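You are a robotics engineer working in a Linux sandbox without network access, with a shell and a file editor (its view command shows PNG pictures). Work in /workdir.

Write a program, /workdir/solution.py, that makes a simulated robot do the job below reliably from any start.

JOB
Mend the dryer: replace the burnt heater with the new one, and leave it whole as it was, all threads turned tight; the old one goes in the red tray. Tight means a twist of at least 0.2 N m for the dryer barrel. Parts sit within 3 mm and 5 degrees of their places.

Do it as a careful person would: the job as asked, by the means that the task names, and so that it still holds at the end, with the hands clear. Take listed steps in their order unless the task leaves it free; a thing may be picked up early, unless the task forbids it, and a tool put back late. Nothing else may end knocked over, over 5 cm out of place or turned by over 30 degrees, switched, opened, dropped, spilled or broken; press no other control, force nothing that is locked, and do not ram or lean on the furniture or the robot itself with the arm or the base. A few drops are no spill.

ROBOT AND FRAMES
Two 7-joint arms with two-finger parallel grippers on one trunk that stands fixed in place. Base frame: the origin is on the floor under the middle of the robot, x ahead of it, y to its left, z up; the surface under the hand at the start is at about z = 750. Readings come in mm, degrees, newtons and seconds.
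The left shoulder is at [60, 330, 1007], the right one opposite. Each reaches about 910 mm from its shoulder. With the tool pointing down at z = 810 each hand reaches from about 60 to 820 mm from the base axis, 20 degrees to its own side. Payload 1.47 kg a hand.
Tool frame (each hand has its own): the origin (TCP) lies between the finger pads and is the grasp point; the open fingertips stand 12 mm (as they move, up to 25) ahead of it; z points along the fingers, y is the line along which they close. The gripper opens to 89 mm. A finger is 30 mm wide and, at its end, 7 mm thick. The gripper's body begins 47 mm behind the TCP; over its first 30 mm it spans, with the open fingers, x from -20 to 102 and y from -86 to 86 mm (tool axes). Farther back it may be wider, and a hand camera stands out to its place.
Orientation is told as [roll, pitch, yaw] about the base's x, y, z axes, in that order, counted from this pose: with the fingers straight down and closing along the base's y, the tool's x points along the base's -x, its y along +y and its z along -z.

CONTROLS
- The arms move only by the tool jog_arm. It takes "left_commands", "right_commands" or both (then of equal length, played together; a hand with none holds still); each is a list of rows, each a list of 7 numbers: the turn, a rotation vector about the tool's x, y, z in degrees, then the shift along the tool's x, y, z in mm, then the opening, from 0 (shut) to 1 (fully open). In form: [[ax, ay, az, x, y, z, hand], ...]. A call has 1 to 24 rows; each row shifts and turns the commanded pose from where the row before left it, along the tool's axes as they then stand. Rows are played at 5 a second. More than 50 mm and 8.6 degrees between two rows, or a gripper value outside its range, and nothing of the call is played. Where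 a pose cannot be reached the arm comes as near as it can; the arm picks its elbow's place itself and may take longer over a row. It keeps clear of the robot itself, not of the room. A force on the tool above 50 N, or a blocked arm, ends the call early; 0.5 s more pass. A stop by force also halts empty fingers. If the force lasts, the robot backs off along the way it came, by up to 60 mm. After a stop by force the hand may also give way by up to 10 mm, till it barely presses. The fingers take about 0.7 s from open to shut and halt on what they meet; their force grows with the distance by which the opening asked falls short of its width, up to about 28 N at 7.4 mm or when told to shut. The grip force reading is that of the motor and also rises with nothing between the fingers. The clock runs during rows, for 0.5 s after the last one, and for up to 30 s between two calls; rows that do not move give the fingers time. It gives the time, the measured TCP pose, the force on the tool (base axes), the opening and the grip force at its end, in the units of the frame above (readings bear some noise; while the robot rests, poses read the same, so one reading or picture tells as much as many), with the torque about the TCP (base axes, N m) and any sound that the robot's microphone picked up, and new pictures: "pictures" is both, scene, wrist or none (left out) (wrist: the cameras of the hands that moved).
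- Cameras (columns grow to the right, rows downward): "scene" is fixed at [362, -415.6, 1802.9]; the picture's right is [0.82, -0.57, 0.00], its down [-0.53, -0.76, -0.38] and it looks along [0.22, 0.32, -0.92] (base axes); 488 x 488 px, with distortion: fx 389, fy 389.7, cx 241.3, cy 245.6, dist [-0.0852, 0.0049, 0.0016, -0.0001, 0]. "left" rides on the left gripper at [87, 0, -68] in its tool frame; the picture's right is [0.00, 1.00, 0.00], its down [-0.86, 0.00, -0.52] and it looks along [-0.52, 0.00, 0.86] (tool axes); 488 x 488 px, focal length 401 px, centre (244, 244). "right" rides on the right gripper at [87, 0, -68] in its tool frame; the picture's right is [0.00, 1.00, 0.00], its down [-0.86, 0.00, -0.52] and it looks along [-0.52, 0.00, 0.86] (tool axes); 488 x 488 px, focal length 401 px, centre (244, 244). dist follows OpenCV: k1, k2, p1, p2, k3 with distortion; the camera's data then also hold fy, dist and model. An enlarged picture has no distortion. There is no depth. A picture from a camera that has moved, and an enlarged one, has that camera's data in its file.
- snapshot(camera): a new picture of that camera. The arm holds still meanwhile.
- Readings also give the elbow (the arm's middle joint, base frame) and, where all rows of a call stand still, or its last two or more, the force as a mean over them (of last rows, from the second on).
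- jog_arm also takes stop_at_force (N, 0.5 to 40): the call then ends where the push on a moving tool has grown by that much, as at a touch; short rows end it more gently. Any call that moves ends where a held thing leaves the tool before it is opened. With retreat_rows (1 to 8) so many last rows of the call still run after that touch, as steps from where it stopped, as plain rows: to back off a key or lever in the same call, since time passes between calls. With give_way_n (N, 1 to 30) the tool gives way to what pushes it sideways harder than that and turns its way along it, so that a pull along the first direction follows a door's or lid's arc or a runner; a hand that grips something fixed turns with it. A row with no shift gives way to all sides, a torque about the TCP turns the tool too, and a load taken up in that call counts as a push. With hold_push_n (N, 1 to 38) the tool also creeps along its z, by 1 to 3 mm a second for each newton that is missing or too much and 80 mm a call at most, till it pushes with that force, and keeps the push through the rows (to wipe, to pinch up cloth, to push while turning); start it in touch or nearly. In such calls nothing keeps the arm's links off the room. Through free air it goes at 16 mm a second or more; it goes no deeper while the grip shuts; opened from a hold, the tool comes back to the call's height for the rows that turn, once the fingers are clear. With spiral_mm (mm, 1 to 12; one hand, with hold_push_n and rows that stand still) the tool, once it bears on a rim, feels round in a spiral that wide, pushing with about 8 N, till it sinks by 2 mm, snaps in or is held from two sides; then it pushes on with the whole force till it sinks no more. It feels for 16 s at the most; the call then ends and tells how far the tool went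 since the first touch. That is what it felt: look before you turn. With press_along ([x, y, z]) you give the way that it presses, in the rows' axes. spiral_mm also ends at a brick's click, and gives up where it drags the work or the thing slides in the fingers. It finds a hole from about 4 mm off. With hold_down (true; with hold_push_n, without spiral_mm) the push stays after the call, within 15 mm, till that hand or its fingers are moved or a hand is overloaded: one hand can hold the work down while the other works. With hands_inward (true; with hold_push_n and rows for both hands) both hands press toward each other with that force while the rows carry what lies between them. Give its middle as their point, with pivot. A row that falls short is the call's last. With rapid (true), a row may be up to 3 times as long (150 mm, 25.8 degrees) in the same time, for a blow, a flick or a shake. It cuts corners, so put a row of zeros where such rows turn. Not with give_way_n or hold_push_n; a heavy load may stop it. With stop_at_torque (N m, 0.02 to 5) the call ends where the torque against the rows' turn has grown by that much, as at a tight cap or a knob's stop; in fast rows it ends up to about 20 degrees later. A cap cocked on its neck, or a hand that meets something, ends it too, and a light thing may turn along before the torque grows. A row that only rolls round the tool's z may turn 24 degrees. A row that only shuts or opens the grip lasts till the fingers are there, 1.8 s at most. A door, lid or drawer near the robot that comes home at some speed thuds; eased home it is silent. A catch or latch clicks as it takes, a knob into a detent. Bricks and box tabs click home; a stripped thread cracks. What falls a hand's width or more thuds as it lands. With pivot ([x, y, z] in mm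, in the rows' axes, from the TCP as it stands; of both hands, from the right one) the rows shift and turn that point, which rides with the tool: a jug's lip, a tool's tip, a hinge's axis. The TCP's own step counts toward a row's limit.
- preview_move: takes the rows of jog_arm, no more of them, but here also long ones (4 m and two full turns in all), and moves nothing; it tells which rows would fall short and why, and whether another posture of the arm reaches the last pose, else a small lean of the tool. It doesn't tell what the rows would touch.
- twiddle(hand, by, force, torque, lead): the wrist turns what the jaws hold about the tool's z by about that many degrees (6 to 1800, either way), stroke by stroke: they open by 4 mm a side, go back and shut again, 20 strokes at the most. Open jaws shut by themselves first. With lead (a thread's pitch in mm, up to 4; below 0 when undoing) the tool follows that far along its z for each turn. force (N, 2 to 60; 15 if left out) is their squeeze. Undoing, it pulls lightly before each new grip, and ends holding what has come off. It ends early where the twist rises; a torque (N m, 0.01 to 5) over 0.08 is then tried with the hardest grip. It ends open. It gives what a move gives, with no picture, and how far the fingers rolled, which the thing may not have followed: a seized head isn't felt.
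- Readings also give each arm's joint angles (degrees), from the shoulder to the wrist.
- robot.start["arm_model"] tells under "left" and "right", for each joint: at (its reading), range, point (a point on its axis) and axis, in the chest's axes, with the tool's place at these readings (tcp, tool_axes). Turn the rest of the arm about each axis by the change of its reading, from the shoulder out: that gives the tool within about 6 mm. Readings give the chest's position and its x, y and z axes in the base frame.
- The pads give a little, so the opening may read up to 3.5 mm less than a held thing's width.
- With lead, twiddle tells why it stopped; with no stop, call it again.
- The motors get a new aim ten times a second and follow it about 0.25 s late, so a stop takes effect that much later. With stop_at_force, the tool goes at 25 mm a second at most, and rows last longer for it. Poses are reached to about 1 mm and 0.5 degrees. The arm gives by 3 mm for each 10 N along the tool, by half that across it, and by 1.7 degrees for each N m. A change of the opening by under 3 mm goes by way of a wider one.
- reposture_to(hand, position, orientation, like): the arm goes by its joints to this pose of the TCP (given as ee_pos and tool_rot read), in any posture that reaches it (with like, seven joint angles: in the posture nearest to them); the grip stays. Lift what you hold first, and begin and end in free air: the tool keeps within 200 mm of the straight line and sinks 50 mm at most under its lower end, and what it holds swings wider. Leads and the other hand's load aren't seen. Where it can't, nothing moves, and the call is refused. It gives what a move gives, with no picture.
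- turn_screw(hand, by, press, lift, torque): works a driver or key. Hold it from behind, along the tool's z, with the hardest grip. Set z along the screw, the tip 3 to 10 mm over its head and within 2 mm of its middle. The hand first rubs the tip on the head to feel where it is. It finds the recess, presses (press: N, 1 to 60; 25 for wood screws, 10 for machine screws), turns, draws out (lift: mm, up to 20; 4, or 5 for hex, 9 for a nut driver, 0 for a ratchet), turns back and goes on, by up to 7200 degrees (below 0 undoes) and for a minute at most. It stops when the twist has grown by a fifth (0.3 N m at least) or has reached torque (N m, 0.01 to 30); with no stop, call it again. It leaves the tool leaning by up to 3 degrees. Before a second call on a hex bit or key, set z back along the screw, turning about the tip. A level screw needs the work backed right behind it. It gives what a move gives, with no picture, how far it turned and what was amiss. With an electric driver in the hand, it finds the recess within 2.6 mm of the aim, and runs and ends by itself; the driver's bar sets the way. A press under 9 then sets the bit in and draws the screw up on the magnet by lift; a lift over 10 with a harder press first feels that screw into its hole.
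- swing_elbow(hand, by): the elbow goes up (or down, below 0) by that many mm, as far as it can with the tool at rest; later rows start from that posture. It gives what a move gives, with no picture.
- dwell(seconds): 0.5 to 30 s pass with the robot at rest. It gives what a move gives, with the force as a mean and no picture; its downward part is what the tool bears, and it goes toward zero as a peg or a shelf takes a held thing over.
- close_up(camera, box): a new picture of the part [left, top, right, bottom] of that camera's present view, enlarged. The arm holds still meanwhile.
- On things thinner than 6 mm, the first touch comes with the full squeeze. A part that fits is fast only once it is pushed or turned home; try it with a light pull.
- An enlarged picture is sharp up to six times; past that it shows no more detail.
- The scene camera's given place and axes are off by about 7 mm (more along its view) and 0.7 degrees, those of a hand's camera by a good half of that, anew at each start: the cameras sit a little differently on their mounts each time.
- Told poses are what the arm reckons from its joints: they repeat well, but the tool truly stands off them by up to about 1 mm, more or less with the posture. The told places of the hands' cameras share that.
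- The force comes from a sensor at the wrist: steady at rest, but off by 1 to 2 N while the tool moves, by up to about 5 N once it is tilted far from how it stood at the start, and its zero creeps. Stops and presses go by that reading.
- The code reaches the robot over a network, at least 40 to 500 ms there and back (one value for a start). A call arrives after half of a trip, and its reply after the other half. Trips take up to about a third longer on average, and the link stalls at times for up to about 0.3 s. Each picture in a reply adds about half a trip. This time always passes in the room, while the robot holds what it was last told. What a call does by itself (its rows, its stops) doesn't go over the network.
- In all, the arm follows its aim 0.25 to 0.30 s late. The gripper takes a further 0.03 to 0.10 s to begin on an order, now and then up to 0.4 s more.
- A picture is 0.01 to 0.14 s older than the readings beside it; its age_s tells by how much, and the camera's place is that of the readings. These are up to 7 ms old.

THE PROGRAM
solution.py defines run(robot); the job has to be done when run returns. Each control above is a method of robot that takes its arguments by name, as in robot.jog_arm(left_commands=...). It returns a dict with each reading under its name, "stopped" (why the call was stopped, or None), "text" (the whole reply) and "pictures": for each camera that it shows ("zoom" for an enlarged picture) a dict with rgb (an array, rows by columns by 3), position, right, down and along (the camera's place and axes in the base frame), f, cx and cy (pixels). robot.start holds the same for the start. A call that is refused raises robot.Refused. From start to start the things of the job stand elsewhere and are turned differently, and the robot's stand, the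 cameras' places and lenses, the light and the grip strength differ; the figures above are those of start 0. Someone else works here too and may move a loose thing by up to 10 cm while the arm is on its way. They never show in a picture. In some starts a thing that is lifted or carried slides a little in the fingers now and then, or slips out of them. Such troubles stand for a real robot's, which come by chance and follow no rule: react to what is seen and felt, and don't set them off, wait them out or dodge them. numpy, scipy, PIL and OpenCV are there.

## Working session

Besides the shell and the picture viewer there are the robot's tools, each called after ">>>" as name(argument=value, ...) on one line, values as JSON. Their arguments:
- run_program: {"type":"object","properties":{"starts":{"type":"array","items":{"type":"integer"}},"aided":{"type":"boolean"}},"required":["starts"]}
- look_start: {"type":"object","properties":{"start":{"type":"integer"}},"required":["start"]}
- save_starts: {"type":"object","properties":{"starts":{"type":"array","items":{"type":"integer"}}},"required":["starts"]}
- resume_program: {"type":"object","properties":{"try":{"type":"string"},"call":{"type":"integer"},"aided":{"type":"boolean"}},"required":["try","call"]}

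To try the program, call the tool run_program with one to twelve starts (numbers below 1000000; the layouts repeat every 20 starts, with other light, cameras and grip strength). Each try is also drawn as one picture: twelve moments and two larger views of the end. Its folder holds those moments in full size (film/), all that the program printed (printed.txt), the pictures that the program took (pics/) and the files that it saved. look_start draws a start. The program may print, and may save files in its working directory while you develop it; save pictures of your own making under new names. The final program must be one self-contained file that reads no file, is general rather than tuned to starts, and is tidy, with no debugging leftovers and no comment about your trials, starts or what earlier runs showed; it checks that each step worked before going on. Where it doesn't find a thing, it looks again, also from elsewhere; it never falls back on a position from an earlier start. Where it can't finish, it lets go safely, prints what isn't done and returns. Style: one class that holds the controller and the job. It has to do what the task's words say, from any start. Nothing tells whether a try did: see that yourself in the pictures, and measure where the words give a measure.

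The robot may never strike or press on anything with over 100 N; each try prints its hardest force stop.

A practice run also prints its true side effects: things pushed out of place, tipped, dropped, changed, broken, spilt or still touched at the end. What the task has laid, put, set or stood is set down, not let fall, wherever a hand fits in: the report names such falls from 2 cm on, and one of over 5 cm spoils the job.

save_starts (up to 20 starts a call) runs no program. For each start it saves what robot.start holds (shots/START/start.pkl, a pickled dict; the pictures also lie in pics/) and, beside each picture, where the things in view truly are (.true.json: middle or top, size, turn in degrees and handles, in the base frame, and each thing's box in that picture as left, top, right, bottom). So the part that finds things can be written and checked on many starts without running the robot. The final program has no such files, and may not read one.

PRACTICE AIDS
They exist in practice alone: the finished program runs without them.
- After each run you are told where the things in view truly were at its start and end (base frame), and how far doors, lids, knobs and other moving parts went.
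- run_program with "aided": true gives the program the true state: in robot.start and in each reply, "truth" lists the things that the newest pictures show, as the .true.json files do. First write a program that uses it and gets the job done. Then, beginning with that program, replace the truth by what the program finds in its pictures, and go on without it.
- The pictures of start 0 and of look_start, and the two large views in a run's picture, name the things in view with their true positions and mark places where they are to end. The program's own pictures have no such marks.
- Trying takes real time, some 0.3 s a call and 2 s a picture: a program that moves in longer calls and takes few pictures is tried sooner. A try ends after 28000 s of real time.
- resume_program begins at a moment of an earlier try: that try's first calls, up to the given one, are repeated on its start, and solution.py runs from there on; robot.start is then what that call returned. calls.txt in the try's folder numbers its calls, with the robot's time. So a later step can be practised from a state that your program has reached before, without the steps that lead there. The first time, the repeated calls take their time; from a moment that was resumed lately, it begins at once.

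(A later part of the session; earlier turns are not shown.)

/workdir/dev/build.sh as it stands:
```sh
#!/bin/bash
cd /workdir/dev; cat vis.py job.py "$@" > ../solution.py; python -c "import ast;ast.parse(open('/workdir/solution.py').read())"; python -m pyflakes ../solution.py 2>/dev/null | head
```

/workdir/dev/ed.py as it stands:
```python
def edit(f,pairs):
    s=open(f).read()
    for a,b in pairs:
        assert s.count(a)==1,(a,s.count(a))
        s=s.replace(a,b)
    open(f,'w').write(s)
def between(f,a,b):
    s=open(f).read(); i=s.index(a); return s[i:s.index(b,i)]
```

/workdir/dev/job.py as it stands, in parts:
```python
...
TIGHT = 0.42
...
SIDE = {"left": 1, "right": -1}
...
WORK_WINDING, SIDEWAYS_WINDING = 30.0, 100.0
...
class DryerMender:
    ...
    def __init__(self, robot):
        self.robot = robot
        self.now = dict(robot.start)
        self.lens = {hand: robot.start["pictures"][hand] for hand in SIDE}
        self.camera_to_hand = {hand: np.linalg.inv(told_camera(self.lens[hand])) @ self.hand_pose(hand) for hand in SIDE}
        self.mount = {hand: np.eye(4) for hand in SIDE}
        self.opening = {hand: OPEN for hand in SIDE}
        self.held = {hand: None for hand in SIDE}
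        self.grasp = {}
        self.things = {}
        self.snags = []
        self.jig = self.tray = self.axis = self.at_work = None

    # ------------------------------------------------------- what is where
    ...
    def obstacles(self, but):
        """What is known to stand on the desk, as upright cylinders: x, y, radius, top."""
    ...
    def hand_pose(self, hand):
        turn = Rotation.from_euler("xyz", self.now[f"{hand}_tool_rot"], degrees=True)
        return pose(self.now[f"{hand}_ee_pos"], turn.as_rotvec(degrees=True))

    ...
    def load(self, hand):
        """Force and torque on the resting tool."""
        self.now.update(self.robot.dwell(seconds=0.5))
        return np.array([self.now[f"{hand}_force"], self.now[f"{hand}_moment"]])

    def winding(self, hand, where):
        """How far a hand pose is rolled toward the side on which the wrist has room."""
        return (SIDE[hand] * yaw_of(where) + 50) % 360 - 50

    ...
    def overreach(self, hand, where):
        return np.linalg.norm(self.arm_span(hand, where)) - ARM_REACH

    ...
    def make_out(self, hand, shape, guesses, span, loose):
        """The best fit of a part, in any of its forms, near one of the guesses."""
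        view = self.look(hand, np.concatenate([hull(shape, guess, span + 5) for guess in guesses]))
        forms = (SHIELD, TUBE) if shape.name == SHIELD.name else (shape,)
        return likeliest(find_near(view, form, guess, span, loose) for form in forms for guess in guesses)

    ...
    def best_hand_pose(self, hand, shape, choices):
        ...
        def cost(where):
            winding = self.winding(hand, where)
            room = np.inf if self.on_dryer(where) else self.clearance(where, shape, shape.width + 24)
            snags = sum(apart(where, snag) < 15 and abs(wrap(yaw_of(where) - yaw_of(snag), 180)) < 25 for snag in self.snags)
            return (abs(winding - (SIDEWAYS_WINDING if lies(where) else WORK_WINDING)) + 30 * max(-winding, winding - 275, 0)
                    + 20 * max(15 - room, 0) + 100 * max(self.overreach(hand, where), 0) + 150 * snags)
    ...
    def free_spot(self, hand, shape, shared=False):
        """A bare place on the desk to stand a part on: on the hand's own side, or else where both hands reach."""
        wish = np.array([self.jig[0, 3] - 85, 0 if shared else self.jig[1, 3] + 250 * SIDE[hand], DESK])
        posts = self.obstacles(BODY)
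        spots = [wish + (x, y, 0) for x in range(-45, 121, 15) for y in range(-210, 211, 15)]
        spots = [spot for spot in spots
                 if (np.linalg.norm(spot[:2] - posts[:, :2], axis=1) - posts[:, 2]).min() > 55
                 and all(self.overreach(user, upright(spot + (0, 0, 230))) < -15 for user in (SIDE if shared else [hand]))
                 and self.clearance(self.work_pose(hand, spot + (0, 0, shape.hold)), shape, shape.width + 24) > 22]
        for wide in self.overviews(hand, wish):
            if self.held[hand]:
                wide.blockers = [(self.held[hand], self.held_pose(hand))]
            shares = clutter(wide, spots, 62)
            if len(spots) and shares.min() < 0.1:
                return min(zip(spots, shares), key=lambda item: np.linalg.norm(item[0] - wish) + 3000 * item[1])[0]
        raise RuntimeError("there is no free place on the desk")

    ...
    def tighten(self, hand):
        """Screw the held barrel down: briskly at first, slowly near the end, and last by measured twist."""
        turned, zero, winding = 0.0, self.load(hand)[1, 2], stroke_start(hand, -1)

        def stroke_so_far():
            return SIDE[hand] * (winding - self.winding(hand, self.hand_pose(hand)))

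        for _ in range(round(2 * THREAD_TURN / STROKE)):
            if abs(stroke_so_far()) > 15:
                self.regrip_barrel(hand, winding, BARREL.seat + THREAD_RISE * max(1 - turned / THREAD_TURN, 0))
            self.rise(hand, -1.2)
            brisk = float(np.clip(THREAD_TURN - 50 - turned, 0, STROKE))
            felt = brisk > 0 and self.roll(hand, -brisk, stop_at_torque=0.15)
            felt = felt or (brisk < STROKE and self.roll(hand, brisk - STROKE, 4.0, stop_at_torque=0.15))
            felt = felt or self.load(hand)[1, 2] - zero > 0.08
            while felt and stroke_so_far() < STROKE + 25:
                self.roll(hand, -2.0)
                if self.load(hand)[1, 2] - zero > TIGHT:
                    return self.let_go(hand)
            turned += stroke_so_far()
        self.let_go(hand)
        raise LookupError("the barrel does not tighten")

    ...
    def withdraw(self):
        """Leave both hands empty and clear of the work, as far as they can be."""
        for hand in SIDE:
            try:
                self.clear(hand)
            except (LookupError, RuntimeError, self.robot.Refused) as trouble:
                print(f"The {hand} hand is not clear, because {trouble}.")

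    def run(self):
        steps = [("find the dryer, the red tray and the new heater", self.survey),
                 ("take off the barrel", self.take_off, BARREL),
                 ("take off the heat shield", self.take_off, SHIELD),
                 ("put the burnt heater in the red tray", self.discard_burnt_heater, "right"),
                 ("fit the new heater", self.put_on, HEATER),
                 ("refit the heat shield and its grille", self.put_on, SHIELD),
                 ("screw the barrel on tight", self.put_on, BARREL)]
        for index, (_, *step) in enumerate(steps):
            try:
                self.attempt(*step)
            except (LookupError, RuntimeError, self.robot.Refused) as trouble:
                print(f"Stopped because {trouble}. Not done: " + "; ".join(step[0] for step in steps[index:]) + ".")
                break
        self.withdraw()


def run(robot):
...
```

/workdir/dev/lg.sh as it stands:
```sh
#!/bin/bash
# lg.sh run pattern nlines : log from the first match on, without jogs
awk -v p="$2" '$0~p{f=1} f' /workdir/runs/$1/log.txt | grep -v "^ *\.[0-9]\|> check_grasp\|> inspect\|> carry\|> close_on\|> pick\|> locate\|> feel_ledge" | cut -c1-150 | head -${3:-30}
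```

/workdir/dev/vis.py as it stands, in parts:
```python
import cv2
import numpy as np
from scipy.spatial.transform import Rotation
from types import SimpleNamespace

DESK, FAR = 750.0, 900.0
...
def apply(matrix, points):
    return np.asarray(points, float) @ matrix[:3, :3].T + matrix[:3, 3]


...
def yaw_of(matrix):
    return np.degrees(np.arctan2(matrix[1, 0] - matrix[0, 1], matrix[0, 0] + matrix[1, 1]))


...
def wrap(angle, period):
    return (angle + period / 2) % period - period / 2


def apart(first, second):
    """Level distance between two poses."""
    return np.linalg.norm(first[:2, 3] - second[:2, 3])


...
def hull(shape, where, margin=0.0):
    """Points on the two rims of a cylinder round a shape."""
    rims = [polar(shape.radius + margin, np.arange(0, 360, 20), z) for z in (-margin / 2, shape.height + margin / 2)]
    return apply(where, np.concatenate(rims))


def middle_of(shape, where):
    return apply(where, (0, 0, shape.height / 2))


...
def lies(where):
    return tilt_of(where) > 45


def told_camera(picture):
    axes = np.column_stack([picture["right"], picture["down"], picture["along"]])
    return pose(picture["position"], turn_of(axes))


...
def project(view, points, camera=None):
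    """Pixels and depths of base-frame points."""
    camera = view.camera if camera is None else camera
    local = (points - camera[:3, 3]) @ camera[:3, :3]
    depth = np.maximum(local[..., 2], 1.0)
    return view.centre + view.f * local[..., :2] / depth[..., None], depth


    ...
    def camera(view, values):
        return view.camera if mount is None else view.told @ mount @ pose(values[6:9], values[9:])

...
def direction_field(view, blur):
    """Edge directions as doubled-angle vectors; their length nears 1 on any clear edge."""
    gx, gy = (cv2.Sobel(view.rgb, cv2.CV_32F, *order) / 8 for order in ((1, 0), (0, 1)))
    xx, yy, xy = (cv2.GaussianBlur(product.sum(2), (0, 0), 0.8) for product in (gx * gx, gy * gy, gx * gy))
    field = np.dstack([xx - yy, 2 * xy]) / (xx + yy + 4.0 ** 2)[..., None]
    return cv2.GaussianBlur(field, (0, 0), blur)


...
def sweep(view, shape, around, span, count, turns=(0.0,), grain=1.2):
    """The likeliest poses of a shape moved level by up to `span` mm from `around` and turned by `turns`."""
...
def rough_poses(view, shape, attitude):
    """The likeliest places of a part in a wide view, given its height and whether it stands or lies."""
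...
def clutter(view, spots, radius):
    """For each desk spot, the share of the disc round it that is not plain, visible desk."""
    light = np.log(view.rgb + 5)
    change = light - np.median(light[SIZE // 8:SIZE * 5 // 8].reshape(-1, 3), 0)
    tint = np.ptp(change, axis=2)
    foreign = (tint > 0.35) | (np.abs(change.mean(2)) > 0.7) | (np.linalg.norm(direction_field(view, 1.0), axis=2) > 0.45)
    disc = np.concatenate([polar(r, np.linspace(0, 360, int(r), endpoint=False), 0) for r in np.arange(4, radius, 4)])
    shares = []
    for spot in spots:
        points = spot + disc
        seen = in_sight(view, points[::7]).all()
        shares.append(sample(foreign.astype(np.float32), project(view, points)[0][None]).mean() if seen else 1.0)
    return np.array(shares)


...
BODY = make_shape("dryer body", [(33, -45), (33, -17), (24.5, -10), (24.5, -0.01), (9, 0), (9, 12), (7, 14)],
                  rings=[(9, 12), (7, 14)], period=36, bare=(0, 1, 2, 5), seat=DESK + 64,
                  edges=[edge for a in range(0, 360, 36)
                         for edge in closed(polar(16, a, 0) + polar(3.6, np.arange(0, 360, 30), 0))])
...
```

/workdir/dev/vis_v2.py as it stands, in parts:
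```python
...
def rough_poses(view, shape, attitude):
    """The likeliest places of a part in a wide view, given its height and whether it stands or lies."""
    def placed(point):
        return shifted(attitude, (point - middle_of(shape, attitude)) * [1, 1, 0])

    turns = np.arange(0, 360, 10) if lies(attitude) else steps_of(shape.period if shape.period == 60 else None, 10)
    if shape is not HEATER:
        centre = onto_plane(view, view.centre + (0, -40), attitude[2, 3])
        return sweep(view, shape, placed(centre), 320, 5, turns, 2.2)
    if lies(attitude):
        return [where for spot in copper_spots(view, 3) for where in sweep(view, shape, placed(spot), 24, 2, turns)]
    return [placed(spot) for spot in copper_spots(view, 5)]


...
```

>>> run_program(starts=[903717,901805,904619,902303,905207,906209,903902,904113], aided=true)

```text
start 903717: the program ran to its end; ended at 300 s after 157 calls; force stops 0; side effects: hd burnt was dropped, not set down; picture: runs/026_start903717/film.png
truly, at the start (base frame, mm): new heater middle [698.0, 79.0, 774.0], turned 90.0 degrees; front grille middle [580.0, -35.0, 874.0], turned -90.0 degrees; dryer barrel middle [580.0, -35.0, 849.0], turned -90.0 degrees; dryer nozzle middle [580.0, -35.0, 903.0], turned -90.0 degrees; red tray top [654.0, -295.0, 754.0], turned -70.0 degrees; spare dryer body middle [580.0, -94.0, 793.0], turned -90.0 degrees; heater board middle [613.0, 189.0, 754.0], turned -74.0 degrees
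truly, at the end (base frame, mm): new heater middle [698.0, 79.0, 774.0], turned 90.0 degrees; heat shield middle [481.0, -436.0, 777.0], turned -90.0 degrees; front grille middle [481.0, -436.0, 807.0], turned -90.0 degrees; dryer barrel middle [496.0, -285.0, 795.0], turned -90.0 degrees; dryer nozzle middle [496.0, -285.0, 849.0], turned -90.0 degrees; burnt heater middle [721.0, -152.0, 771.0], turned -141.0 degrees; red tray top [654.0, -295.0, 754.0], turned -70.0 degrees; red tray middle [654.0, -295.0, 765.0], turned -70.0 degrees
truly, parts that move: spray trigger turns from 0 (shut) to 20 (open) degrees: -0 at the start, -0 to -0 on the way, -0 at the end; kettle switch turns from 0 (shut) to 14 (open) degrees: 0 at the start, 0 to 0 on the way, 0 at the end; middle desk drawer slides from 0 (shut) to 350 (open) mm: 0 at the start, 0 to 0 on the way, 0 at the end; kettle lid turns from 0 (shut) to 80 (open) degrees: -0 at the start, -0 to -0 on the way, -0 at the end; top pedestal drawer slides from 0 (shut) to 350 (open) mm: 0 at the start, 0 to 0 on the way, 0 at the end
Stopped because the right hand cannot get its fingers round the burnt heater. Not done: put the burnt heater in the red tray; fit the new heater; refit the heat shield and its grille; screw the barrel on tight.

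start 901805: the program ran to its end; ended at 649 s after 314 calls; force stops 0; side effects: none; picture: runs/026_start901805/film.png
truly, at the start (base frame, mm): new heater middle [573.0, 175.0, 774.0], turned 142.0 degrees; front grille middle [630.0, 15.0, 874.0], turned -90.0 degrees; dryer barrel middle [630.0, 15.0, 849.0], turned -90.0 degrees; dryer nozzle middle [630.0, 15.0, 903.0], turned -90.0 degrees; red tray top [716.0, -241.0, 754.0], turned -96.0 degrees; spare dryer body middle [630.0, -44.0, 793.0], turned -90.0 degrees
truly, at the end (base frame, mm): new heater middle [631.0, 16.0, 838.0], turned 149.0 degrees; front grille middle [631.0, 16.0, 874.0], turned -91.0 degrees; dryer barrel middle [631.0, 16.0, 849.0], turned -116.0 degrees; dryer nozzle middle [631.0, 16.0, 903.0], turned -116.0 degrees; burnt heater middle [716.0, -242.0, 778.0], turned -59.0 degrees; red tray top [716.0, -241.0, 754.0], turned -96.0 degrees
truly, parts that move: spray trigger turns from 0 (shut) to 20 (open) degrees: -0 at the start, -0 to -0 on the way, -0 at the end; kettle switch turns from 0 (shut) to 14 (open) degrees: 0 at the start, 0 to 0 on the way, 0 at the end; middle desk drawer slides from 0 (shut) to 350 (open) mm: 0 at the start, 0 to 0 on the way, 0 at the end; left desk drawer slides from 0 (shut) to 350 (open) mm: 0 at the start, 0 to 0 on the way, 0 at the end

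start 904619: the program ran to its end; ended at 673 s after 340 calls; force stops 0; side effects: none; picture: runs/026_start904619/film.png
truly, at the start (base frame, mm): new heater middle [632.0, 329.0, 779.0], turned -136.0 degrees; front grille middle [530.0, 65.0, 874.0], turned -90.0 degrees; dryer barrel middle [530.0, 65.0, 849.0], turned -90.0 degrees; dryer nozzle middle [530.0, 65.0, 903.0], turned -90.0 degrees; red tray top [600.0, -202.0, 754.0], turned -89.0 degrees; spare dryer body middle [530.0, 6.0, 793.0], turned -90.0 degrees; dryer jig middle [530.0, 20.0, 775.0], turned -90.0 degrees; red tray middle [600.0, -202.0, 765.0], turned -89.0 degrees
truly, at the end (base frame, mm): new heater middle [531.0, 66.0, 838.0], turned -31.0 degrees; front grille middle [532.0, 66.0, 874.0], turned -91.0 degrees; dryer barrel middle [531.0, 66.0, 849.0], turned -91.0 degrees; dryer nozzle middle [531.0, 66.0, 903.0], turned -91.0 degrees; burnt heater middle [601.0, -202.0, 778.0], turned -49.0 degrees; red tray top [600.0, -202.0, 754.0], turned -89.0 degrees; heater board middle [558.0, 292.0, 754.0], turned -121.0 degrees; coaster middle [480.0, -620.0, 753.0], turned -78.0 degrees; mug middle [710.0, -445.0, 792.0], turned -125.0 degrees; teaspoon middle [605.0, -650.0, 757.0], turned 98.0 degrees; red tray middle [600.0, -202.0, 765.0], turned -89.0 degrees
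truly, parts that move: spray trigger turns from 0 (shut) to 20 (open) degrees: -0 at the start, -0 to -0 on the way, -0 at the end; kettle switch turns from 0 (shut) to 14 (open) degrees: 0 at the start, 0 to 0 on the way, 0 at the end; middle desk drawer slides from 0 (shut) to 350 (open) mm: 0 at the start, 0 to 0 on the way, 0 at the end; left desk drawer slides from 0 (shut) to 350 (open) mm: 0 at the start, 0 to 0 on the way, 0 at the end; kettle lid turns from 0 (shut) to 80 (open) degrees: -0 at the start, -0 to -0 on the way, -0 at the end

start 902303: the program ran to its end; ended at 717 s after 312 calls; force stops 0; side effects: hd grille on the floor; picture: runs/026_start902303/film.png
truly, at the start (base frame, mm): new heater middle [686.0, 120.0, 774.0], turned 115.0 degrees; front grille middle [580.0, -35.0, 874.0], turned -90.0 degrees; dryer barrel middle [580.0, -35.0, 849.0], turned -90.0 degrees; dryer nozzle middle [580.0, -35.0, 903.0], turned -90.0 degrees; red tray top [652.0, -310.0, 754.0], turned -91.0 degrees; spare dryer body middle [580.0, -94.0, 793.0], turned -90.0 degrees; dryer jig middle [580.0, -80.0, 775.0], turned -90.0 degrees; red tray middle [652.0, -310.0, 765.0], turned -91.0 degrees; heater board middle [590.0, 178.0, 754.0], turned -96.0 degrees
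truly, at the end (base frame, mm): new heater middle [580.0, -36.0, 838.0], turned 90.0 degrees; heat shield middle [581.0, -35.0, 844.0], turned -8.0 degrees; front grille middle [188.0, -449.0, 8.0], turned -37.0 degrees; dryer barrel middle [509.0, -285.0, 795.0], turned -87.0 degrees; dryer nozzle middle [509.0, -285.0, 849.0], turned -87.0 degrees; burnt heater middle [652.0, -311.0, 778.0], turned -114.0 degrees; red tray top [652.0, -310.0, 754.0], turned -91.0 degrees; red tray middle [652.0, -310.0, 765.0], turned -91.0 degrees
truly, parts that move: spray trigger turns from 0 (shut) to 20 (open) degrees: -0 at the start, -0 to -0 on the way, -0 at the end; kettle switch turns from 0 (shut) to 14 (open) degrees: 0 at the start, 0 to 0 on the way, 0 at the end; middle desk drawer slides from 0 (shut) to 350 (open) mm: 0 at the start, 0 to 0 on the way, 0 at the end; kettle lid turns from 0 (shut) to 80 (open) degrees: -0 at the start, -0 to -0 on the way, -0 at the end; left desk drawer slides from 0 (shut) to 350 (open) mm: 0 at the start, 0 to 0 on the way, 0 at the end
Stopped because the grille is nowhere to be seen. Not done: refit the heat shield and its grille; screw the barrel on tight.

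start 905207: the program ran to its end; ended at 1504 s after 432 calls; force stops 0; side effects: none; picture: runs/026_start905207/film.png
truly, at the start (base frame, mm): new heater middle [493.0, 106.0, 774.0], turned -173.0 degrees; front grille middle [530.0, -35.0, 874.0], turned -90.0 degrees; dryer barrel middle [530.0, -35.0, 849.0], turned -90.0 degrees; dryer nozzle middle [530.0, -35.0, 903.0], turned -90.0 degrees; red tray top [586.0, -286.0, 754.0], turned -88.0 degrees; spare dryer body middle [530.0, -94.0, 793.0], turned -90.0 degrees; heater board middle [603.0, 243.0, 754.0], turned -68.0 degrees; dryer jig middle [530.0, -80.0, 775.0], turned -90.0 degrees; red tray middle [586.0, -286.0, 765.0], turned -88.0 degrees
truly, at the end (base frame, mm): new heater middle [531.0, -34.0, 838.0], turned 150.0 degrees; front grille middle [530.0, -34.0, 874.0], turned 90.0 degrees; dryer barrel middle [531.0, -34.0, 849.0], turned -87.0 degrees; dryer nozzle middle [531.0, -34.0, 903.0], turned -87.0 degrees; burnt heater middle [586.0, -287.0, 778.0], turned 115.0 degrees; red tray top [586.0, -286.0, 754.0], turned -88.0 degrees; red tray middle [586.0, -286.0, 765.0], turned -88.0 degrees; heater board middle [603.0, 243.0, 754.0], turned -68.0 degrees; mug middle [710.0, -545.0, 792.0], turned -125.0 degrees
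truly, parts that move: spray trigger turns from 0 (shut) to 20 (open) degrees: -0 at the start, -0 to -0 on the way, -0 at the end; kettle switch turns from 0 (shut) to 14 (open) degrees: 0 at the start, 0 to 0 on the way, 0 at the end; middle desk drawer slides from 0 (shut) to 350 (open) mm: 0 at the start, 0 to 0 on the way, 0 at the end; left desk drawer slides from 0 (shut) to 350 (open) mm: 0 at the start, 0 to 0 on the way, 0 at the end; kettle lid turns from 0 (shut) to 80 (open) degrees: -0 at the start, -0 to -0 on the way, -0 at the end

start 906209: the program ran to its end; ended at 716 s after 393 calls; force stops 0; side effects: none; picture: runs/026_start906209/film.png
truly, at the start (base frame, mm): new heater middle [522.0, 156.0, 774.0], turned 50.0 degrees; front grille middle [580.0, 15.0, 874.0], turned -90.0 degrees; dryer barrel middle [580.0, 15.0, 849.0], turned -90.0 degrees; dryer nozzle middle [580.0, 15.0, 903.0], turned -90.0 degrees; red tray top [654.0, -242.0, 754.0], turned -75.0 degrees
truly, at the end (base frame, mm): new heater middle [581.0, 16.0, 838.0], turned 89.0 degrees; front grille middle [581.0, 17.0, 874.0], turned -90.0 degrees; dryer barrel middle [581.0, 16.0, 849.0], turned -89.0 degrees; dryer nozzle middle [581.0, 16.0, 903.0], turned -89.0 degrees; burnt heater middle [655.0, -242.0, 778.0], turned -104.0 degrees; red tray top [654.0, -242.0, 754.0], turned -75.0 degrees; heater board middle [566.0, 273.0, 754.0], turned -91.0 degrees; coaster middle [530.0, -670.0, 753.0], turned -78.0 degrees
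truly, parts that move: spray trigger turns from 0 (shut) to 20 (open) degrees: -0 at the start, -0 to -0 on the way, -0 at the end; kettle switch turns from 0 (shut) to 14 (open) degrees: 0 at the start, 0 to 0 on the way, 0 at the end; middle desk drawer slides from 0 (shut) to 350 (open) mm: 0 at the start, 0 to 0 on the way, 0 at the end; left desk drawer slides from 0 (shut) to 350 (open) mm: 0 at the start, 0 to 0 on the way, 0 at the end; top pedestal drawer slides from 0 (shut) to 350 (open) mm: 0 at the start, 0 to 0 on the way, 0 at the end

start 903902: the program ran to its end; ended at 605 s after 339 calls; force stops 0; side effects: none; picture: runs/026_start903902/film.png
truly, at the start (base frame, mm): new heater middle [418.0, 86.0, 774.0], turned 86.0 degrees; front grille middle [480.0, -35.0, 874.0], turned -90.0 degrees; dryer barrel middle [480.0, -35.0, 849.0], turned -90.0 degrees; dryer nozzle middle [480.0, -35.0, 903.0], turned -90.0 degrees; burnt heater middle [480.0, -35.0, 838.0], turned -90.0 degrees; red tray top [551.0, -298.0, 754.0], turned -86.0 degrees; spare dryer body middle [480.0, -94.0, 793.0], turned -90.0 degrees; dryer jig middle [480.0, -80.0, 775.0], turned -90.0 degrees; red tray middle [551.0, -298.0, 765.0], turned -86.0 degrees; heater board middle [530.0, 191.0, 754.0], turned -74.0 degrees; spray bottle middle [715.0, -86.0, 853.0], turned -165.0 degrees
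truly, at the end (base frame, mm): new heater middle [481.0, -34.0, 838.0], turned 148.0 degrees; front grille middle [481.0, -34.0, 874.0], turned -91.0 degrees; dryer barrel middle [481.0, -34.0, 849.0], turned -84.0 degrees; dryer nozzle middle [481.0, -34.0, 903.0], turned -84.0 degrees; burnt heater middle [552.0, -298.0, 778.0], turned -49.0 degrees; red tray top [551.0, -298.0, 754.0], turned -86.0 degrees; red tray middle [551.0, -298.0, 765.0], turned -86.0 degrees; mug middle [660.0, -545.0, 792.0], turned -125.0 degrees; heater board middle [530.0, 191.0, 754.0], turned -74.0 degrees; coaster middle [430.0, -720.0, 753.0], turned -78.0 degrees
truly, parts that move: spray trigger turns from 0 (shut) to 20 (open) degrees: -0 at the start, -0 to -0 on the way, -0 at the end; kettle switch turns from 0 (shut) to 14 (open) degrees: 0 at the start, 0 to 0 on the way, 0 at the end; middle desk drawer slides from 0 (shut) to 350 (open) mm: 0 at the start, 0 to 0 on the way, 0 at the end; left desk drawer slides from 0 (shut) to 350 (open) mm: 0 at the start, 0 to 0 on the way, 0 at the end; top pedestal drawer slides from 0 (shut) to 350 (open) mm: 0 at the start, 0 to 0 on the way, 0 at the end

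start 904113: the program ran to its end; ended at 678 s after 344 calls; force stops 0; side effects: none; picture: runs/026_start904113/film.png
truly, at the start (base frame, mm): new heater middle [574.0, 255.0, 774.0], turned 98.0 degrees; front grille middle [430.0, -35.0, 874.0], turned -90.0 degrees; dryer barrel middle [430.0, -35.0, 849.0], turned -90.0 degrees; dryer nozzle middle [430.0, -35.0, 903.0], turned -90.0 degrees; red tray top [493.0, -296.0, 754.0], turned -89.0 degrees; red tray middle [493.0, -296.0, 765.0], turned -89.0 degrees; spare dryer body middle [430.0, -94.0, 793.0], turned -90.0 degrees; dryer jig middle [430.0, -80.0, 775.0], turned -90.0 degrees; spray bottle middle [665.0, -86.0, 853.0], turned -165.0 degrees; heater board middle [423.0, 154.0, 754.0], turned -66.0 degrees
truly, at the end (base frame, mm): new heater middle [431.0, -34.0, 838.0], turned 148.0 degrees; front grille middle [432.0, -34.0, 874.0], turned -92.0 degrees; dryer barrel middle [431.0, -34.0, 849.0], turned -92.0 degrees; dryer nozzle middle [431.0, -34.0, 903.0], turned -92.0 degrees; burnt heater middle [493.0, -297.0, 778.0], turned 114.0 degrees; red tray top [493.0, -296.0, 754.0], turned -89.0 degrees; red tray middle [493.0, -296.0, 765.0], turned -89.0 degrees; mug middle [610.0, -545.0, 792.0], turned -125.0 degrees; heater board middle [423.0, 154.0, 754.0], turned -66.0 degrees
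truly, parts that move: kettle switch turns from 0 (shut) to 14 (open) degrees: 0 at the start, 0 to 0 on the way, 0 at the end; kettle lid turns from 0 (shut) to 80 (open) degrees: -0 at the start, -0 to -0 on the way, -0 at the end; spray trigger turns from 0 (shut) to 20 (open) degrees: -0 at the start, -0 to -0 on the way, -0 at the end; middle desk drawer slides from 0 (shut) to 350 (open) mm: 0 at the start, 0 to 0 on the way, 0 at the end; left desk drawer slides from 0 (shut) to 350 (open) mm: 0 at the start, 0 to 0 on the way, 0 at the end; top pedestal drawer slides from 0 (shut) to 350 (open) mm: 0 at the start, 0 to 0 on the way, 0 at the end
```

```bash
cd /workdir/dev; python sm.py 026; ./lg.sh 026_start903717 "FAULT at" 40; ./lg.sh 026_start905207 "FAULT at" 70
```

```text
026_start901805 t649 barr0.78 slee0.87 burn0.70 new 0.80 | FAULT; [take_off] 'the barrel left the fingers')
026_start902303 t717 barr0.85 slee0.88 burn0.90 new 0.83 tube0.85 | FAULT; [take_off shield] 'the heat shield left the fingers'); [put_on shield] 'the grille is nowhere to be seen')
026_start903717 t300 barr0.82 slee0.91 burn0.88 | FAULT; [discard_burnt_heater] 'the burnt heater left the fingers'); stand_up; [discard_burnt_heater] 'the right hand cannot get its fingers round the burnt heate
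026_start903902 t605 barr0.69 slee0.83 burn0.82 new 0.70 | FAULT; [discard_burnt_heater] 'the burnt heater left the fingers'); slide 6 [put_on]; ledge; ledge; ledge
026_start904113 t678 barr0.82 slee0.77 burn0.76 new 0.78 | FAULT; [put_on heater] 'the new heater left the fingers'); ledge; ledge
026_start904619 t672 barr0.80 slee0.85 burn0.74 new 0.79 | FAULT; [put_on heater] 'the new heater left the fingers')
026_start905207 t1503 barr0.82 slee0.80 burn0.82 new 0.70 | FAULT; [put_on shield] 'the heat shield left the fingers'); ledge; ledge
026_start906209 t716 barr0.82 slee0.81 burn0.84 new 0.75 | ledge; ledge; ledge; ledge; ledge; FAULT; [put_on] 'the barrel left the fingers'); ledge; ledge; ledge
   #### FAULT at row 9
   > note_fallen right call 134
  ! carry_over LookupError('the burnt heater left the fingers')
 ! set_down LookupError('the burnt heater left the fingers')
! discard_burnt_heater LookupError('the burnt heater left the fingers')
> discard_burnt_heater right call 138
 > fetch right burnt heater call 140
   ~ rough v40 burnt heater standing [ 724. -158.] [ 488. -321.] [ 738. -103.] 0.1s
   ~ find_near v41 burnt heater <723.6 -146.6 758.1 4.7 -20.5 5.3> sup 0.53 err [-5.8  3.4  9.5] ttilt 95 tyaw -141.0 1.9s
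   ~ find_near v42 burnt heater <511.3 -330.3 751.3 -15.8 -0.9 5.6> sup 0.35  1.9s
   ~ find_near v43 burnt heater <718.8 -131.3 753.3 0.0 0.0 12.6> sup 0.27 err [-2.2 20.7  6.3] ttilt 95 tyaw -141.0 1.6s
   ~ rough v40 burnt heater lying [ 721. -152.] [ 726. -159.] [ 498. -299.] [ 501. -297.] [756. -88.] [ 759. -104.] 2.7s
   ~ find_near v44 burnt heater <735.3 -171.5 772.9 -76.7 -55.2 118.0> sup 0.86 err [ 0.3 -0.1  0. ] ttilt 95 tyaw -141.0 3.7s
   ~ find_near v45 burnt heater <735.1 -171.6 773.1 -76.7 -55.2 118.3> sup 0.84 err [ 0.1 -0.2  0.2] ttilt 95 tyaw -141.0 3.8s
   ~ find_near v46 burnt heater <461.8 -278.8 773.2 2.3 95.3 -3.2> sup 0.41  3.5s
   ~ find_near v47 burnt heater <518.2 -268.1 773.3 37.2 -82.5 -151.7> sup 0.45  3.5s
   ~ find_near v48 burnt heater <790.0 -119.8 771.8 -86.3 -35.1 126.1> sup 0.33 err [60.  54.4 -0.6] ttilt 95 tyaw -141.0 1.8s
   ~ find_near v49 burnt heater <754.3 -120.1 774.0 -95.6 3.5 70.9> sup 0.32 err [34.2 55.8  0.6] ttilt 95 tyaw -141.0 2.8s
    ~ find_near v50 burnt heater <734.5 -170.6 772.5 -76.8 -54.4 120.5> sup 0.88 err [-0.3  1.  -0.2] ttilt 95 tyaw -141.0 1.3s
  < locate burnt heater <734.5 -170.6 772.5 -76.8 -54.4 120.5> sup 0.88
 < fetch burnt heater <734.5 -170.6 772.5 -76.8 -54.4 120.5> sup 0.88
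  > stand_up right burnt heater <734.5 -170.6 772.5 -76.8 -54.4 120.5> sup 0.88 call 153
   > free_spot right burnt heater call 153
   < free_spot [ 614.7 -495.2  750. ]
   ! close_on RuntimeError('the right hand cannot get its fingers round the burnt heater')
  ! stand_up RuntimeError('the right hand cannot get its fingers round the burnt heater')
 ! pick RuntimeError('the right hand cannot get its fingers round the burnt heater')
! discard_burnt_heater RuntimeError('the right hand cannot get its fingers round the burnt heater')
> withdraw call 155
cpu 58.049311673
    #### FAULT at row 4
    > note_fallen right call 193
   ! carry_over LookupError('the heat shield left the fingers')
  ! fit_on LookupError('the heat shield left the fingers')
 ! install LookupError('the heat shield left the fingers')
! put_on LookupError('the heat shield left the fingers')
> put_on heat shield call 197
 > install right heat shield call 197
   ~ find_near v54 heat shield <507.4 -18.5 817.4 0.0 0.0 -19.6> sup 0.34  0.3s
   ~ find_near v54 heat shield <514.5 -25.9 821.4 0.0 0.0 -23.6> sup 0.30  0.3s
   ~ find_near v54 heat shield <509.1 -23.7 830.0 0.0 0.0 -18.1> sup 0.30  0.3s
   ~ find_near v54 heat shield <508.3 -22.3 832.4 0.0 0.0 -20.0> sup 0.29  0.3s
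   ~ find_near v54 heat shield <505.6 -21.8 843.1 0.0 0.0 -31.2> sup 0.28  0.3s
   ~ find_near v54 heat shield <525.2 -47.0 847.2 0.0 0.0 1.8> sup 0.12  0.3s
   ~ find_near v54 heat shield <521.9 -31.8 853.2 0.0 0.0 -21.2> sup 0.13  0.3s
   ~ find_near v54 heat shield <526.0 -24.7 858.9 0.0 0.0 -1.9> sup 0.14  0.3s
   ~ find_near v54 heat shield <514.8 -29.0 865.3 0.0 0.0 13.9> sup 0.14  0.3s
   ~ find_near v54 tube <507.0 -18.0 816.7 0.0 0.0 0.0> sup 0.42  0.1s
   ~ find_near v54 tube <506.2 -17.7 822.8 0.0 0.0 0.0> sup 0.36  0.1s
   ~ find_near v54 tube <506.5 -17.7 829.7 0.0 0.0 0.0> sup 0.38  0.1s
   ~ find_near v54 tube <507.0 -17.8 835.6 0.0 0.0 0.0> sup 0.35  0.1s
   ~ find_near v54 tube <508.6 -18.9 839.6 0.0 0.0 0.0> sup 0.31  0.1s
   ~ find_near v54 tube <507.4 -13.6 845.9 0.0 0.0 0.0> sup 0.29  0.1s
   ~ find_near v54 tube <507.8 -13.8 851.6 0.0 0.0 0.0> sup 0.26  0.1s
   ~ find_near v54 tube <510.6 -51.0 860.3 0.0 0.0 0.0> sup 0.25  0.1s
   ~ find_near v54 tube <517.1 -34.6 865.7 0.0 0.0 0.0> sup 0.21  0.1s
   ~ rough v53 heat shield standing [556. -39.] [596. -66.] [ 558. -203.] 0.0s
   ~ find_near v55 heat shield <553.7 -44.4 752.8 -8.4 -18.3 -18.3> sup 0.53  1.5s
   ~ find_near v55 tube <558.6 -46.2 750.1 0.0 0.0 0.0> sup 0.51  1.0s
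   ~ find_near v56 heat shield <568.8 -49.4 747.1 -0.4 0.3 -0.8> sup 0.30  1.6s
   ~ find_near v56 tube <580.0 -57.0 752.5 2.9 1.4 0.0> sup 0.31  1.0s
   ~ find_near v57 heat shield <550.8 -231.4 751.5 2.5 2.9 -60.4> sup 0.28  1.6s
   ~ find_near v57 tube <542.7 -214.9 755.6 1.7 -6.0 0.1> sup 0.21  1.0s
   ~ rough v53 heat shield lying [545. -23.] [537. -21.] [572. -54.] [587. -55.] [ 555. -227.] [ 555. -225.] 4.1s
   ~ find_near v58 heat shield <552.7 -40.4 775.8 -93.1 0.3 29.8> sup 0.70  20.8s
   ~ find_near v58 tube <553.5 -29.8 773.3 -90.9 0.8 89.4> sup 0.60  1.3s
   ~ find_near v59 heat shield <553.1 -40.5 775.1 -93.1 0.3 29.7> sup 0.69  18.9s
   ~ find_near v59 tube <553.4 -29.8 773.3 -90.8 0.5 89.6> sup 0.61  1.2s
   ~ find_near v60 heat shield <605.0 -66.8 771.8 -31.0 -83.7 174.6> sup 0.34  22.7s
   ~ find_near v60 tube <535.6 -30.7 771.5 47.7 78.4 -31.2> sup 0.44  1.3s
   ~ find_near v61 heat shield <604.4 -40.9 773.5 9.0 -88.5 -174.6> sup 0.36  22.1s
   ~ find_near v61 tube <590.9 -52.2 770.4 -17.6 -87.5 167.2> sup 0.38  1.4s
   ~ find_near v62 heat shield <595.8 -249.5 774.0 5.9 -90.9 168.6> sup 0.28  21.8s
   ~ find_near v62 tube <544.1 -251.7 773.5 -2.8 90.0 1.8> sup 0.35  1.3s
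   ~ find_near v63 heat shield <596.1 -249.7 773.2 11.4 -90.0 156.9> sup 0.26  18.2s
   ~ find_near v63 tube <528.0 -256.4 774.5 -13.0 87.4 8.5> sup 0.27  1.1s
    ~ find_near v64 heat shield <552.8 -38.6 777.7 -92.4 0.8 74.3> sup 0.75  4.8s
    ~ find_near v64 tube <544.5 -28.6 778.1 -92.5 0.5 29.7> sup 0.75  0.4s
    ~ find_near v65 heat shield <556.8 -35.0 780.5 -96.9 3.8 102.2> sup 0.46  5.9s
    ~ find_near v65 tube <557.4 25.7 779.3 91.9 0.7 -149.6> sup 0.42  0.4s
    ~ find_near v66 heat shield <529.2 -37.6 779.0 -94.0 -0.0 -16.0> sup 0.48  5.2s
    ~ find_near v66 tube <554.5 -28.2 778.6 -94.6 -1.5 30.9> sup 0.53  0.4s
    ~ find_near v67 heat shield <529.0 22.5 778.0 90.3 19.1 160.0> sup 0.29  6.3s
    ~ find_near v67 tube <552.6 -44.7 775.7 -92.3 -0.1 30.1> sup 0.33  0.4s
    ~ find_near v68 heat shield <553.4 -39.2 775.8 -92.1 -5.3 48.4> sup 0.33  5.5s
    ~ find_near v68 tube <545.6 -28.4 776.2 -92.8 0.6 29.6> sup 0.73  0.4s
    ~ find_near v69 heat shield <556.0 -33.6 782.6 -97.2 3.1 58.4> sup 0.41  6.7s
    ~ find_near v69 tube <558.0 27.2 777.2 91.0 0.0 -150.0> sup 0.41  0.5s
    ~ find_near v70 heat shield <530.1 -37.7 777.2 -94.5 -1.7 -59.3> sup 0.48  5.5s
    ~ find_near v70 tube <554.9 -27.9 779.0 -94.9 -1.7 31.1> sup 0.52  0.4s
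    ~ find_near v71 heat shield <551.8 51.5 774.9 90.9 -20.6 154.5> sup 0.27  6.4s
    ~ find_near v71 tube <552.6 -43.9 770.5 -92.6 -4.5 32.8> sup 0.28  0.5s
   ~ find_near v73 heat shield <507.4 -27.6 816.0 0.0 0.0 -22.4> sup 0.29  0.3s
   ~ find_near v73 heat shield <529.9 -40.9 822.8 0.0 0.0 -0.6> sup 0.22  0.3s
   ~ find_near v73 heat shield <523.6 -38.3 829.1 0.0 0.0 13.1> sup 0.21  0.3s
   ~ find_near v73 heat shield <513.3 -33.1 834.5 0.0 0.0 -9.2> sup 0.18  0.3s
   ~ find_near v73 heat shield <513.6 -10.3 841.3 0.0 0.0 -0.5> sup 0.20  0.3s
   ~ find_near v73 heat shield <507.7 -16.5 846.4 0.0 0.0 -3.3> sup 0.24  0.3s
   ~ find_near v73 heat shield <539.8 -28.3 852.4 0.0 0.0 -29.8> sup 0.21  0.3s
   ~ find_near v73 heat shield <554.6 -31.2 858.9 0.0 0.0 70.9> sup 0.19  0.3s
```

View /workdir/runs/026_start903717/film.png

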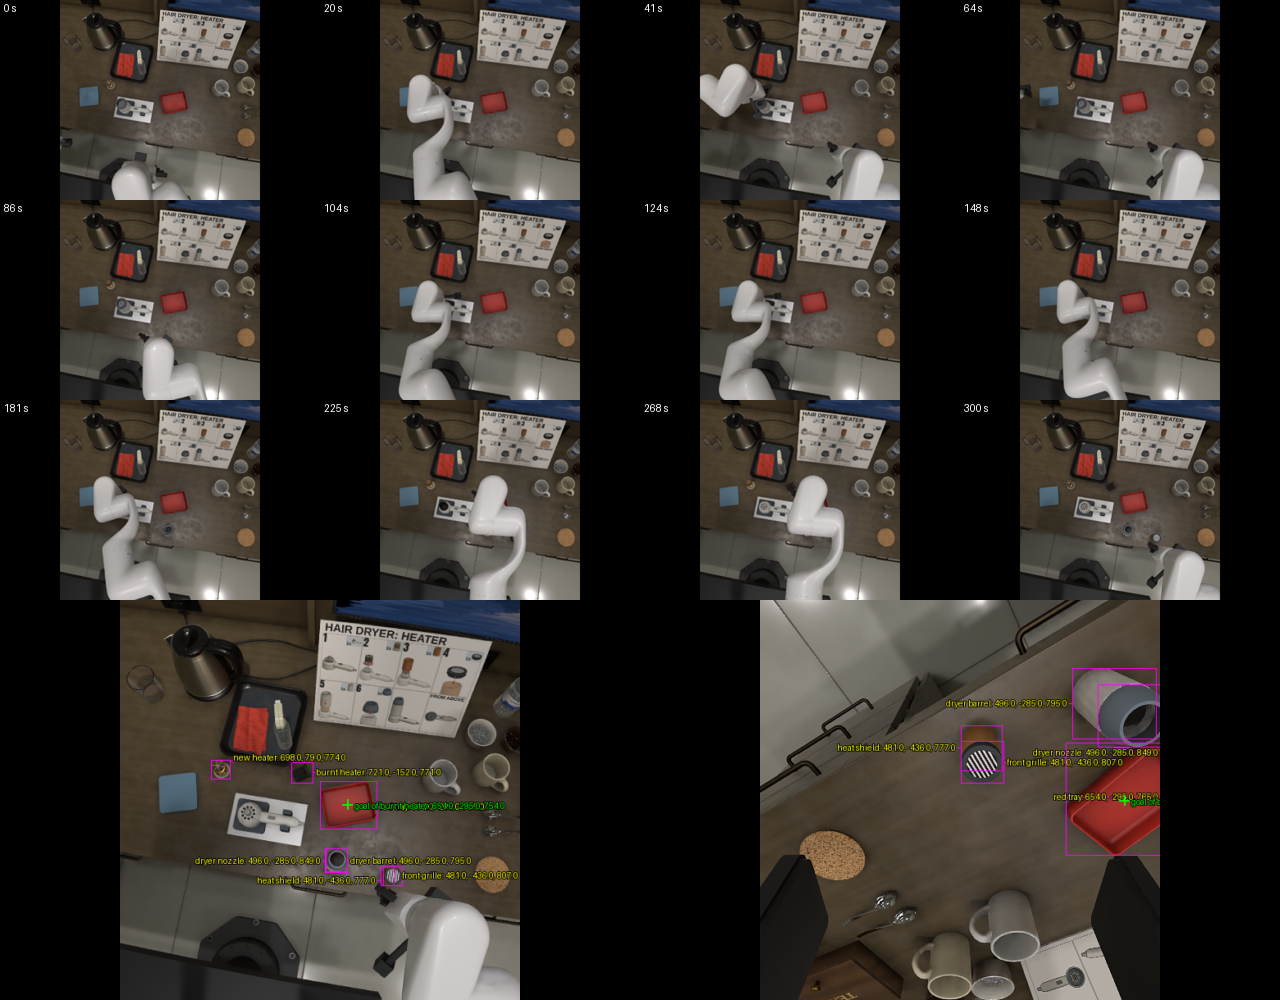

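```bash
cd /workdir/dev; cp job.py job_v5.py; cp vis.py vis_v5.py; ./build.sh; cd ..; python - <<'E'
import ast,re
src=open('solution.py').read()
t=ast.parse(src)
names=[n.name for n in ast.walk(t) if isinstance(n,ast.FunctionDef)]
for n in t.body:
    if isinstance(n,ast.Assign):
        for x in ast.walk(n.targets[0]):
            if isinstance(x,ast.Name): names.append(x.id)
for n in names:
    c=len(re.findall(r'\b'+n+r'\b',src))
    if c<2: print('unused',n)
L=src.split('\n')
print(len(L), [(i+1,len(l)) for i,l in enumerate(L) if len(l)>120])
E
```

```text
unused __init__
1329 [(256, 128), (465, 121), (482, 122), (594, 121), (630, 124), (879, 122), (963, 125), (964, 125), (989, 122)]
```

```bash
cd /workdir; for n in 256 465 482 594 630 879 963 964 989; do sed -n "${n}p" solution.py; echo; done
```

```text
            return np.concatenate([((project(view, apply(at, points), camera(view, values))[0] - edge) * normals).sum(1) / scale

    return [where for place in places for where in sweep(view, shape, place, 24, 2, turns)] if lies(attitude) else places

    foreign = (tint > 0.35) | (np.abs(change.mean(2)) > 0.7) | (np.linalg.norm(direction_field(view, 1.0), axis=2) > 0.45)

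        self.camera_to_hand = {hand: np.linalg.inv(told_camera(self.lens[hand])) @ self.hand_pose(hand) for hand in SIDE}

        return max(hull(thing.shape, thing.pose)[:, 2].max() for thing in self.things.values() if self.on_dryer(thing.pose))

                    fits += [self.make_out(hand, shape, [where], 30, True) for where in rough_poses(wide, shape, attitude)

            snags = sum(apart(where, snag) < 15 and abs(wrap(yaw_of(where) - yaw_of(snag), 180)) < 25 for snag in self.snags)

            return (abs(winding - (SIDEWAYS_WINDING if lies(where) else WORK_WINDING)) + 30 * max(-winding, winding - 275, 0)

                 and all(self.overreach(user, upright(spot + (0, 0, 230))) < -15 for user in (SIDE if shared else [hand]))
```

```bash
cd /workdir/dev; python - <<'E'
from ed import *
import re
edit('vis.py',[
('''import cv2
import numpy as np
from scipy.spatial.transform import Rotation
from types import SimpleNamespace
''','''"""Replaces a hair dryer's burnt heater, guided by the hand cameras and the wrist force sensors.

Lengths are in mm, angles in degrees, and poses are 4 x 4 matrices in the base frame.
"""
from types import SimpleNamespace

import cv2
import numpy as np
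from scipy.spatial.transform import Rotation
'''),
('''def middle_of(shape, where):''','''def top_of(shape, where):
    return hull(shape, where)[:, 2].max()


def middle_of(shape, where):'''),
('''            return np.concatenate([((project(view, apply(at, points), camera(view, values))[0] - edge) * normals).sum(1) / scale
                                   for view, points, edge, normals, scale, _ in matches])
''','''            return np.concatenate([
                ((project(view, apply(at, points), camera(view, values))[0] - edge) * normals).sum(1) / scale
                for view, points, edge, normals, scale, _ in matches])
'''),
('''    return [where for place in places for where in sweep(view, shape, place, 24, 2, turns)] if lies(attitude) else places
''','''    if lies(attitude):
        return [where for place in places for where in sweep(view, shape, place, 24, 2, turns)]
    return places
'''),
('''    tint = np.ptp(change, axis=2)
    foreign = (tint > 0.35) | (np.abs(change.mean(2)) > 0.7) | (np.linalg.norm(direction_field(view, 1.0), axis=2) > 0.45)
''','''    busy = np.linalg.norm(direction_field(view, 1.0), axis=2)
    foreign = (np.ptp(change, axis=2) > 0.35) | (np.abs(change.mean(2)) > 0.7) | (busy > 0.45)
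'''),
])
s=open('job.py').read()
s,n=re.subn(r'hull\(((?:[^()]|\([^()]*\))*)\)\[:, 2\]\.max\(\)',r'top_of(\1)',s); print(n)
open('job.py','w').write(s)
edit('job.py',[
('''        self.camera_to_hand = {hand: np.linalg.inv(told_camera(self.lens[hand])) @ self.hand_pose(hand) for hand in SIDE}
''','''        self.camera_to_hand = {hand: np.linalg.inv(told_camera(lens)) @ self.hand_pose(hand)
                               for hand, lens in self.lens.items()}
'''),
('''                    fits += [self.make_out(hand, shape, [where], 30, True) for where in rough_poses(wide, shape, attitude)
''','''                    fits += [self.make_out(hand, shape, [where], 30, True)
                             for where in rough_poses(wide, shape, attitude)
'''),
('''            winding = self.winding(hand, where)
            room =''','''            winding, best = self.winding(hand, where), SIDEWAYS_WINDING if lies(where) else WORK_WINDING
            room ='''),
('''            snags = sum(apart(where, snag) < 15 and abs(wrap(yaw_of(where) - yaw_of(snag), 180)) < 25 for snag in self.snags)
            return (abs(winding - (SIDEWAYS_WINDING if lies(where) else WORK_WINDING)) + 30 * max(-winding, winding - 275, 0)
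                    + 20 * max(15 - room, 0) + 100 * max(self.overreach(hand, where), 0) + 150 * snags)
''','''            snags = sum(apart(where, snag) < 15 and abs(wrap(yaw_of(where) - yaw_of(snag), 180)) < 25
                        for snag in self.snags)
            return (abs(winding - best) + 30 * max(-winding, winding - 275, 0) + 20 * max(15 - room, 0)
                    + 100 * max(self.overreach(hand, where), 0) + 150 * snags)
'''),
('''        posts = self.obstacles(BODY)
''','''        posts, users = self.obstacles(BODY), SIDE if shared else [hand]
'''),
('''for user in (SIDE if shared else [hand]))''','''for user in users)'''),
])
E
./build.sh; awk 'length>120{print FILENAME": "FNR}' ../solution.py; grep -n "top_of" ../solution.py; cp ../solution.py /workdir/dev/solution_clean1.py
```

```text
7
93:def top_of(shape, where):
643:        return max(top_of(thing.shape, thing.pose) for thing in self.things.values() if self.on_dryer(thing.pose))
652:                   top_of(thing.shape, thing.pose))
772:        return max([top_of(thing.shape, thing.pose) + hang for thing in self.things.values()] + [DESK + 175])
810:        top = top_of(self.held[hand], self.held_pose(hand))
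864:            place = [*middle_of(shape, guess)[:2], top_of(shape, guess) + 45]
883:        below = max(top_of(thing.shape, thing.pose) for name, thing in self.things.items()
1022:        way = top_of(shape, thing.pose) + TIPS + 8 - goal[2, 3]
```

```bash
cd /workdir/runs/025_start104; ls; ls pics | head -5; ls film; tail -22 calls.txt | cut -c1-220; cat printed.txt
```

```text
calls.txt
film
film.png
fits.pkl
log.txt
pics
printed.txt
solution.py
views.pkl
000_left.json
000_left.png
000_right.json
000_right.png
000_scene.json
00_0s.png
01_29s.png
02_60s.png
03_86s.png
04_113s.png
05_141s.png
06_191s.png
07_244s.png
08_306s.png
09_388s.png
10_483s.png
11_580s.png
313 549.7 s jog_arm
314 550.8 s dwell
315 551.7 s jog_arm
316 552.8 s dwell
317 553.6 s jog_arm
318 554.8 s dwell
319 555.6 s jog_arm
320 556.8 s dwell
321 557.7 s jog_arm
322 558.8 s dwell
323 559.6 s jog_arm
324 560.7 s dwell
325 561.6 s jog_arm
326 562.7 s dwell
327 564.3 s jog_arm
328 566.4 s jog_arm
329 571.9 s jog_arm
330 574.1 s jog_arm
331 574.4 s close_up
332 576.1 s reposture_to
333 578.0 s jog_arm
334 580.3 s reposture_to
```

```bash
cd /workdir/dev; python - <<'E'
from ed import *
edit('job.py',[
('''        self.jig = self.tray = self.axis = self.at_work = None
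''','''        self.jig = self.tray = self.axis = self.at_work = self.twist = None
'''),
('''                if self.load(hand)[1, 2] - zero > TIGHT:
''','''                self.twist = self.load(hand)[1, 2] - zero
                if self.twist > TIGHT:
'''),
('''                break
        self.withdraw()
''','''                break
        else:
            print(f"The dryer is mended, and its barrel is tightened with {self.twist:.2f} N m.")
        self.withdraw()
'''),
])
E
./build.sh; tail -30 ../solution.py; cp ../solution.py /workdir/dev/solution_clean1.py
```

```text
    def withdraw(self):
        """Leave both hands empty and clear of the work, as far as they can be."""
        for hand in SIDE:
            try:
                self.clear(hand)
            except (LookupError, RuntimeError, self.robot.Refused) as trouble:
                print(f"The {hand} hand is not clear, because {trouble}.")

    def run(self):
        steps = [("find the dryer, the red tray and the new heater", self.survey),
                 ("take off the barrel", self.take_off, BARREL),
                 ("take off the heat shield", self.take_off, SHIELD),
                 ("put the burnt heater in the red tray", self.discard_burnt_heater, "right"),
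                 ("fit the new heater", self.put_on, HEATER),
                 ("refit the heat shield and its grille", self.put_on, SHIELD),
                 ("screw the barrel on tight", self.put_on, BARREL)]
        for index, (_, *step) in enumerate(steps):
            try:
                self.attempt(*step)
            except (LookupError, RuntimeError, self.robot.Refused) as trouble:
                print(f"Stopped because {trouble}. Not done: " + "; ".join(step[0] for step in steps[index:]) + ".")
                break
        else:
            print(f"The dryer is mended, and its barrel is tightened with {self.twist:.2f} N m.")
        self.withdraw()


def run(robot):
    DryerMender(robot).run()
```

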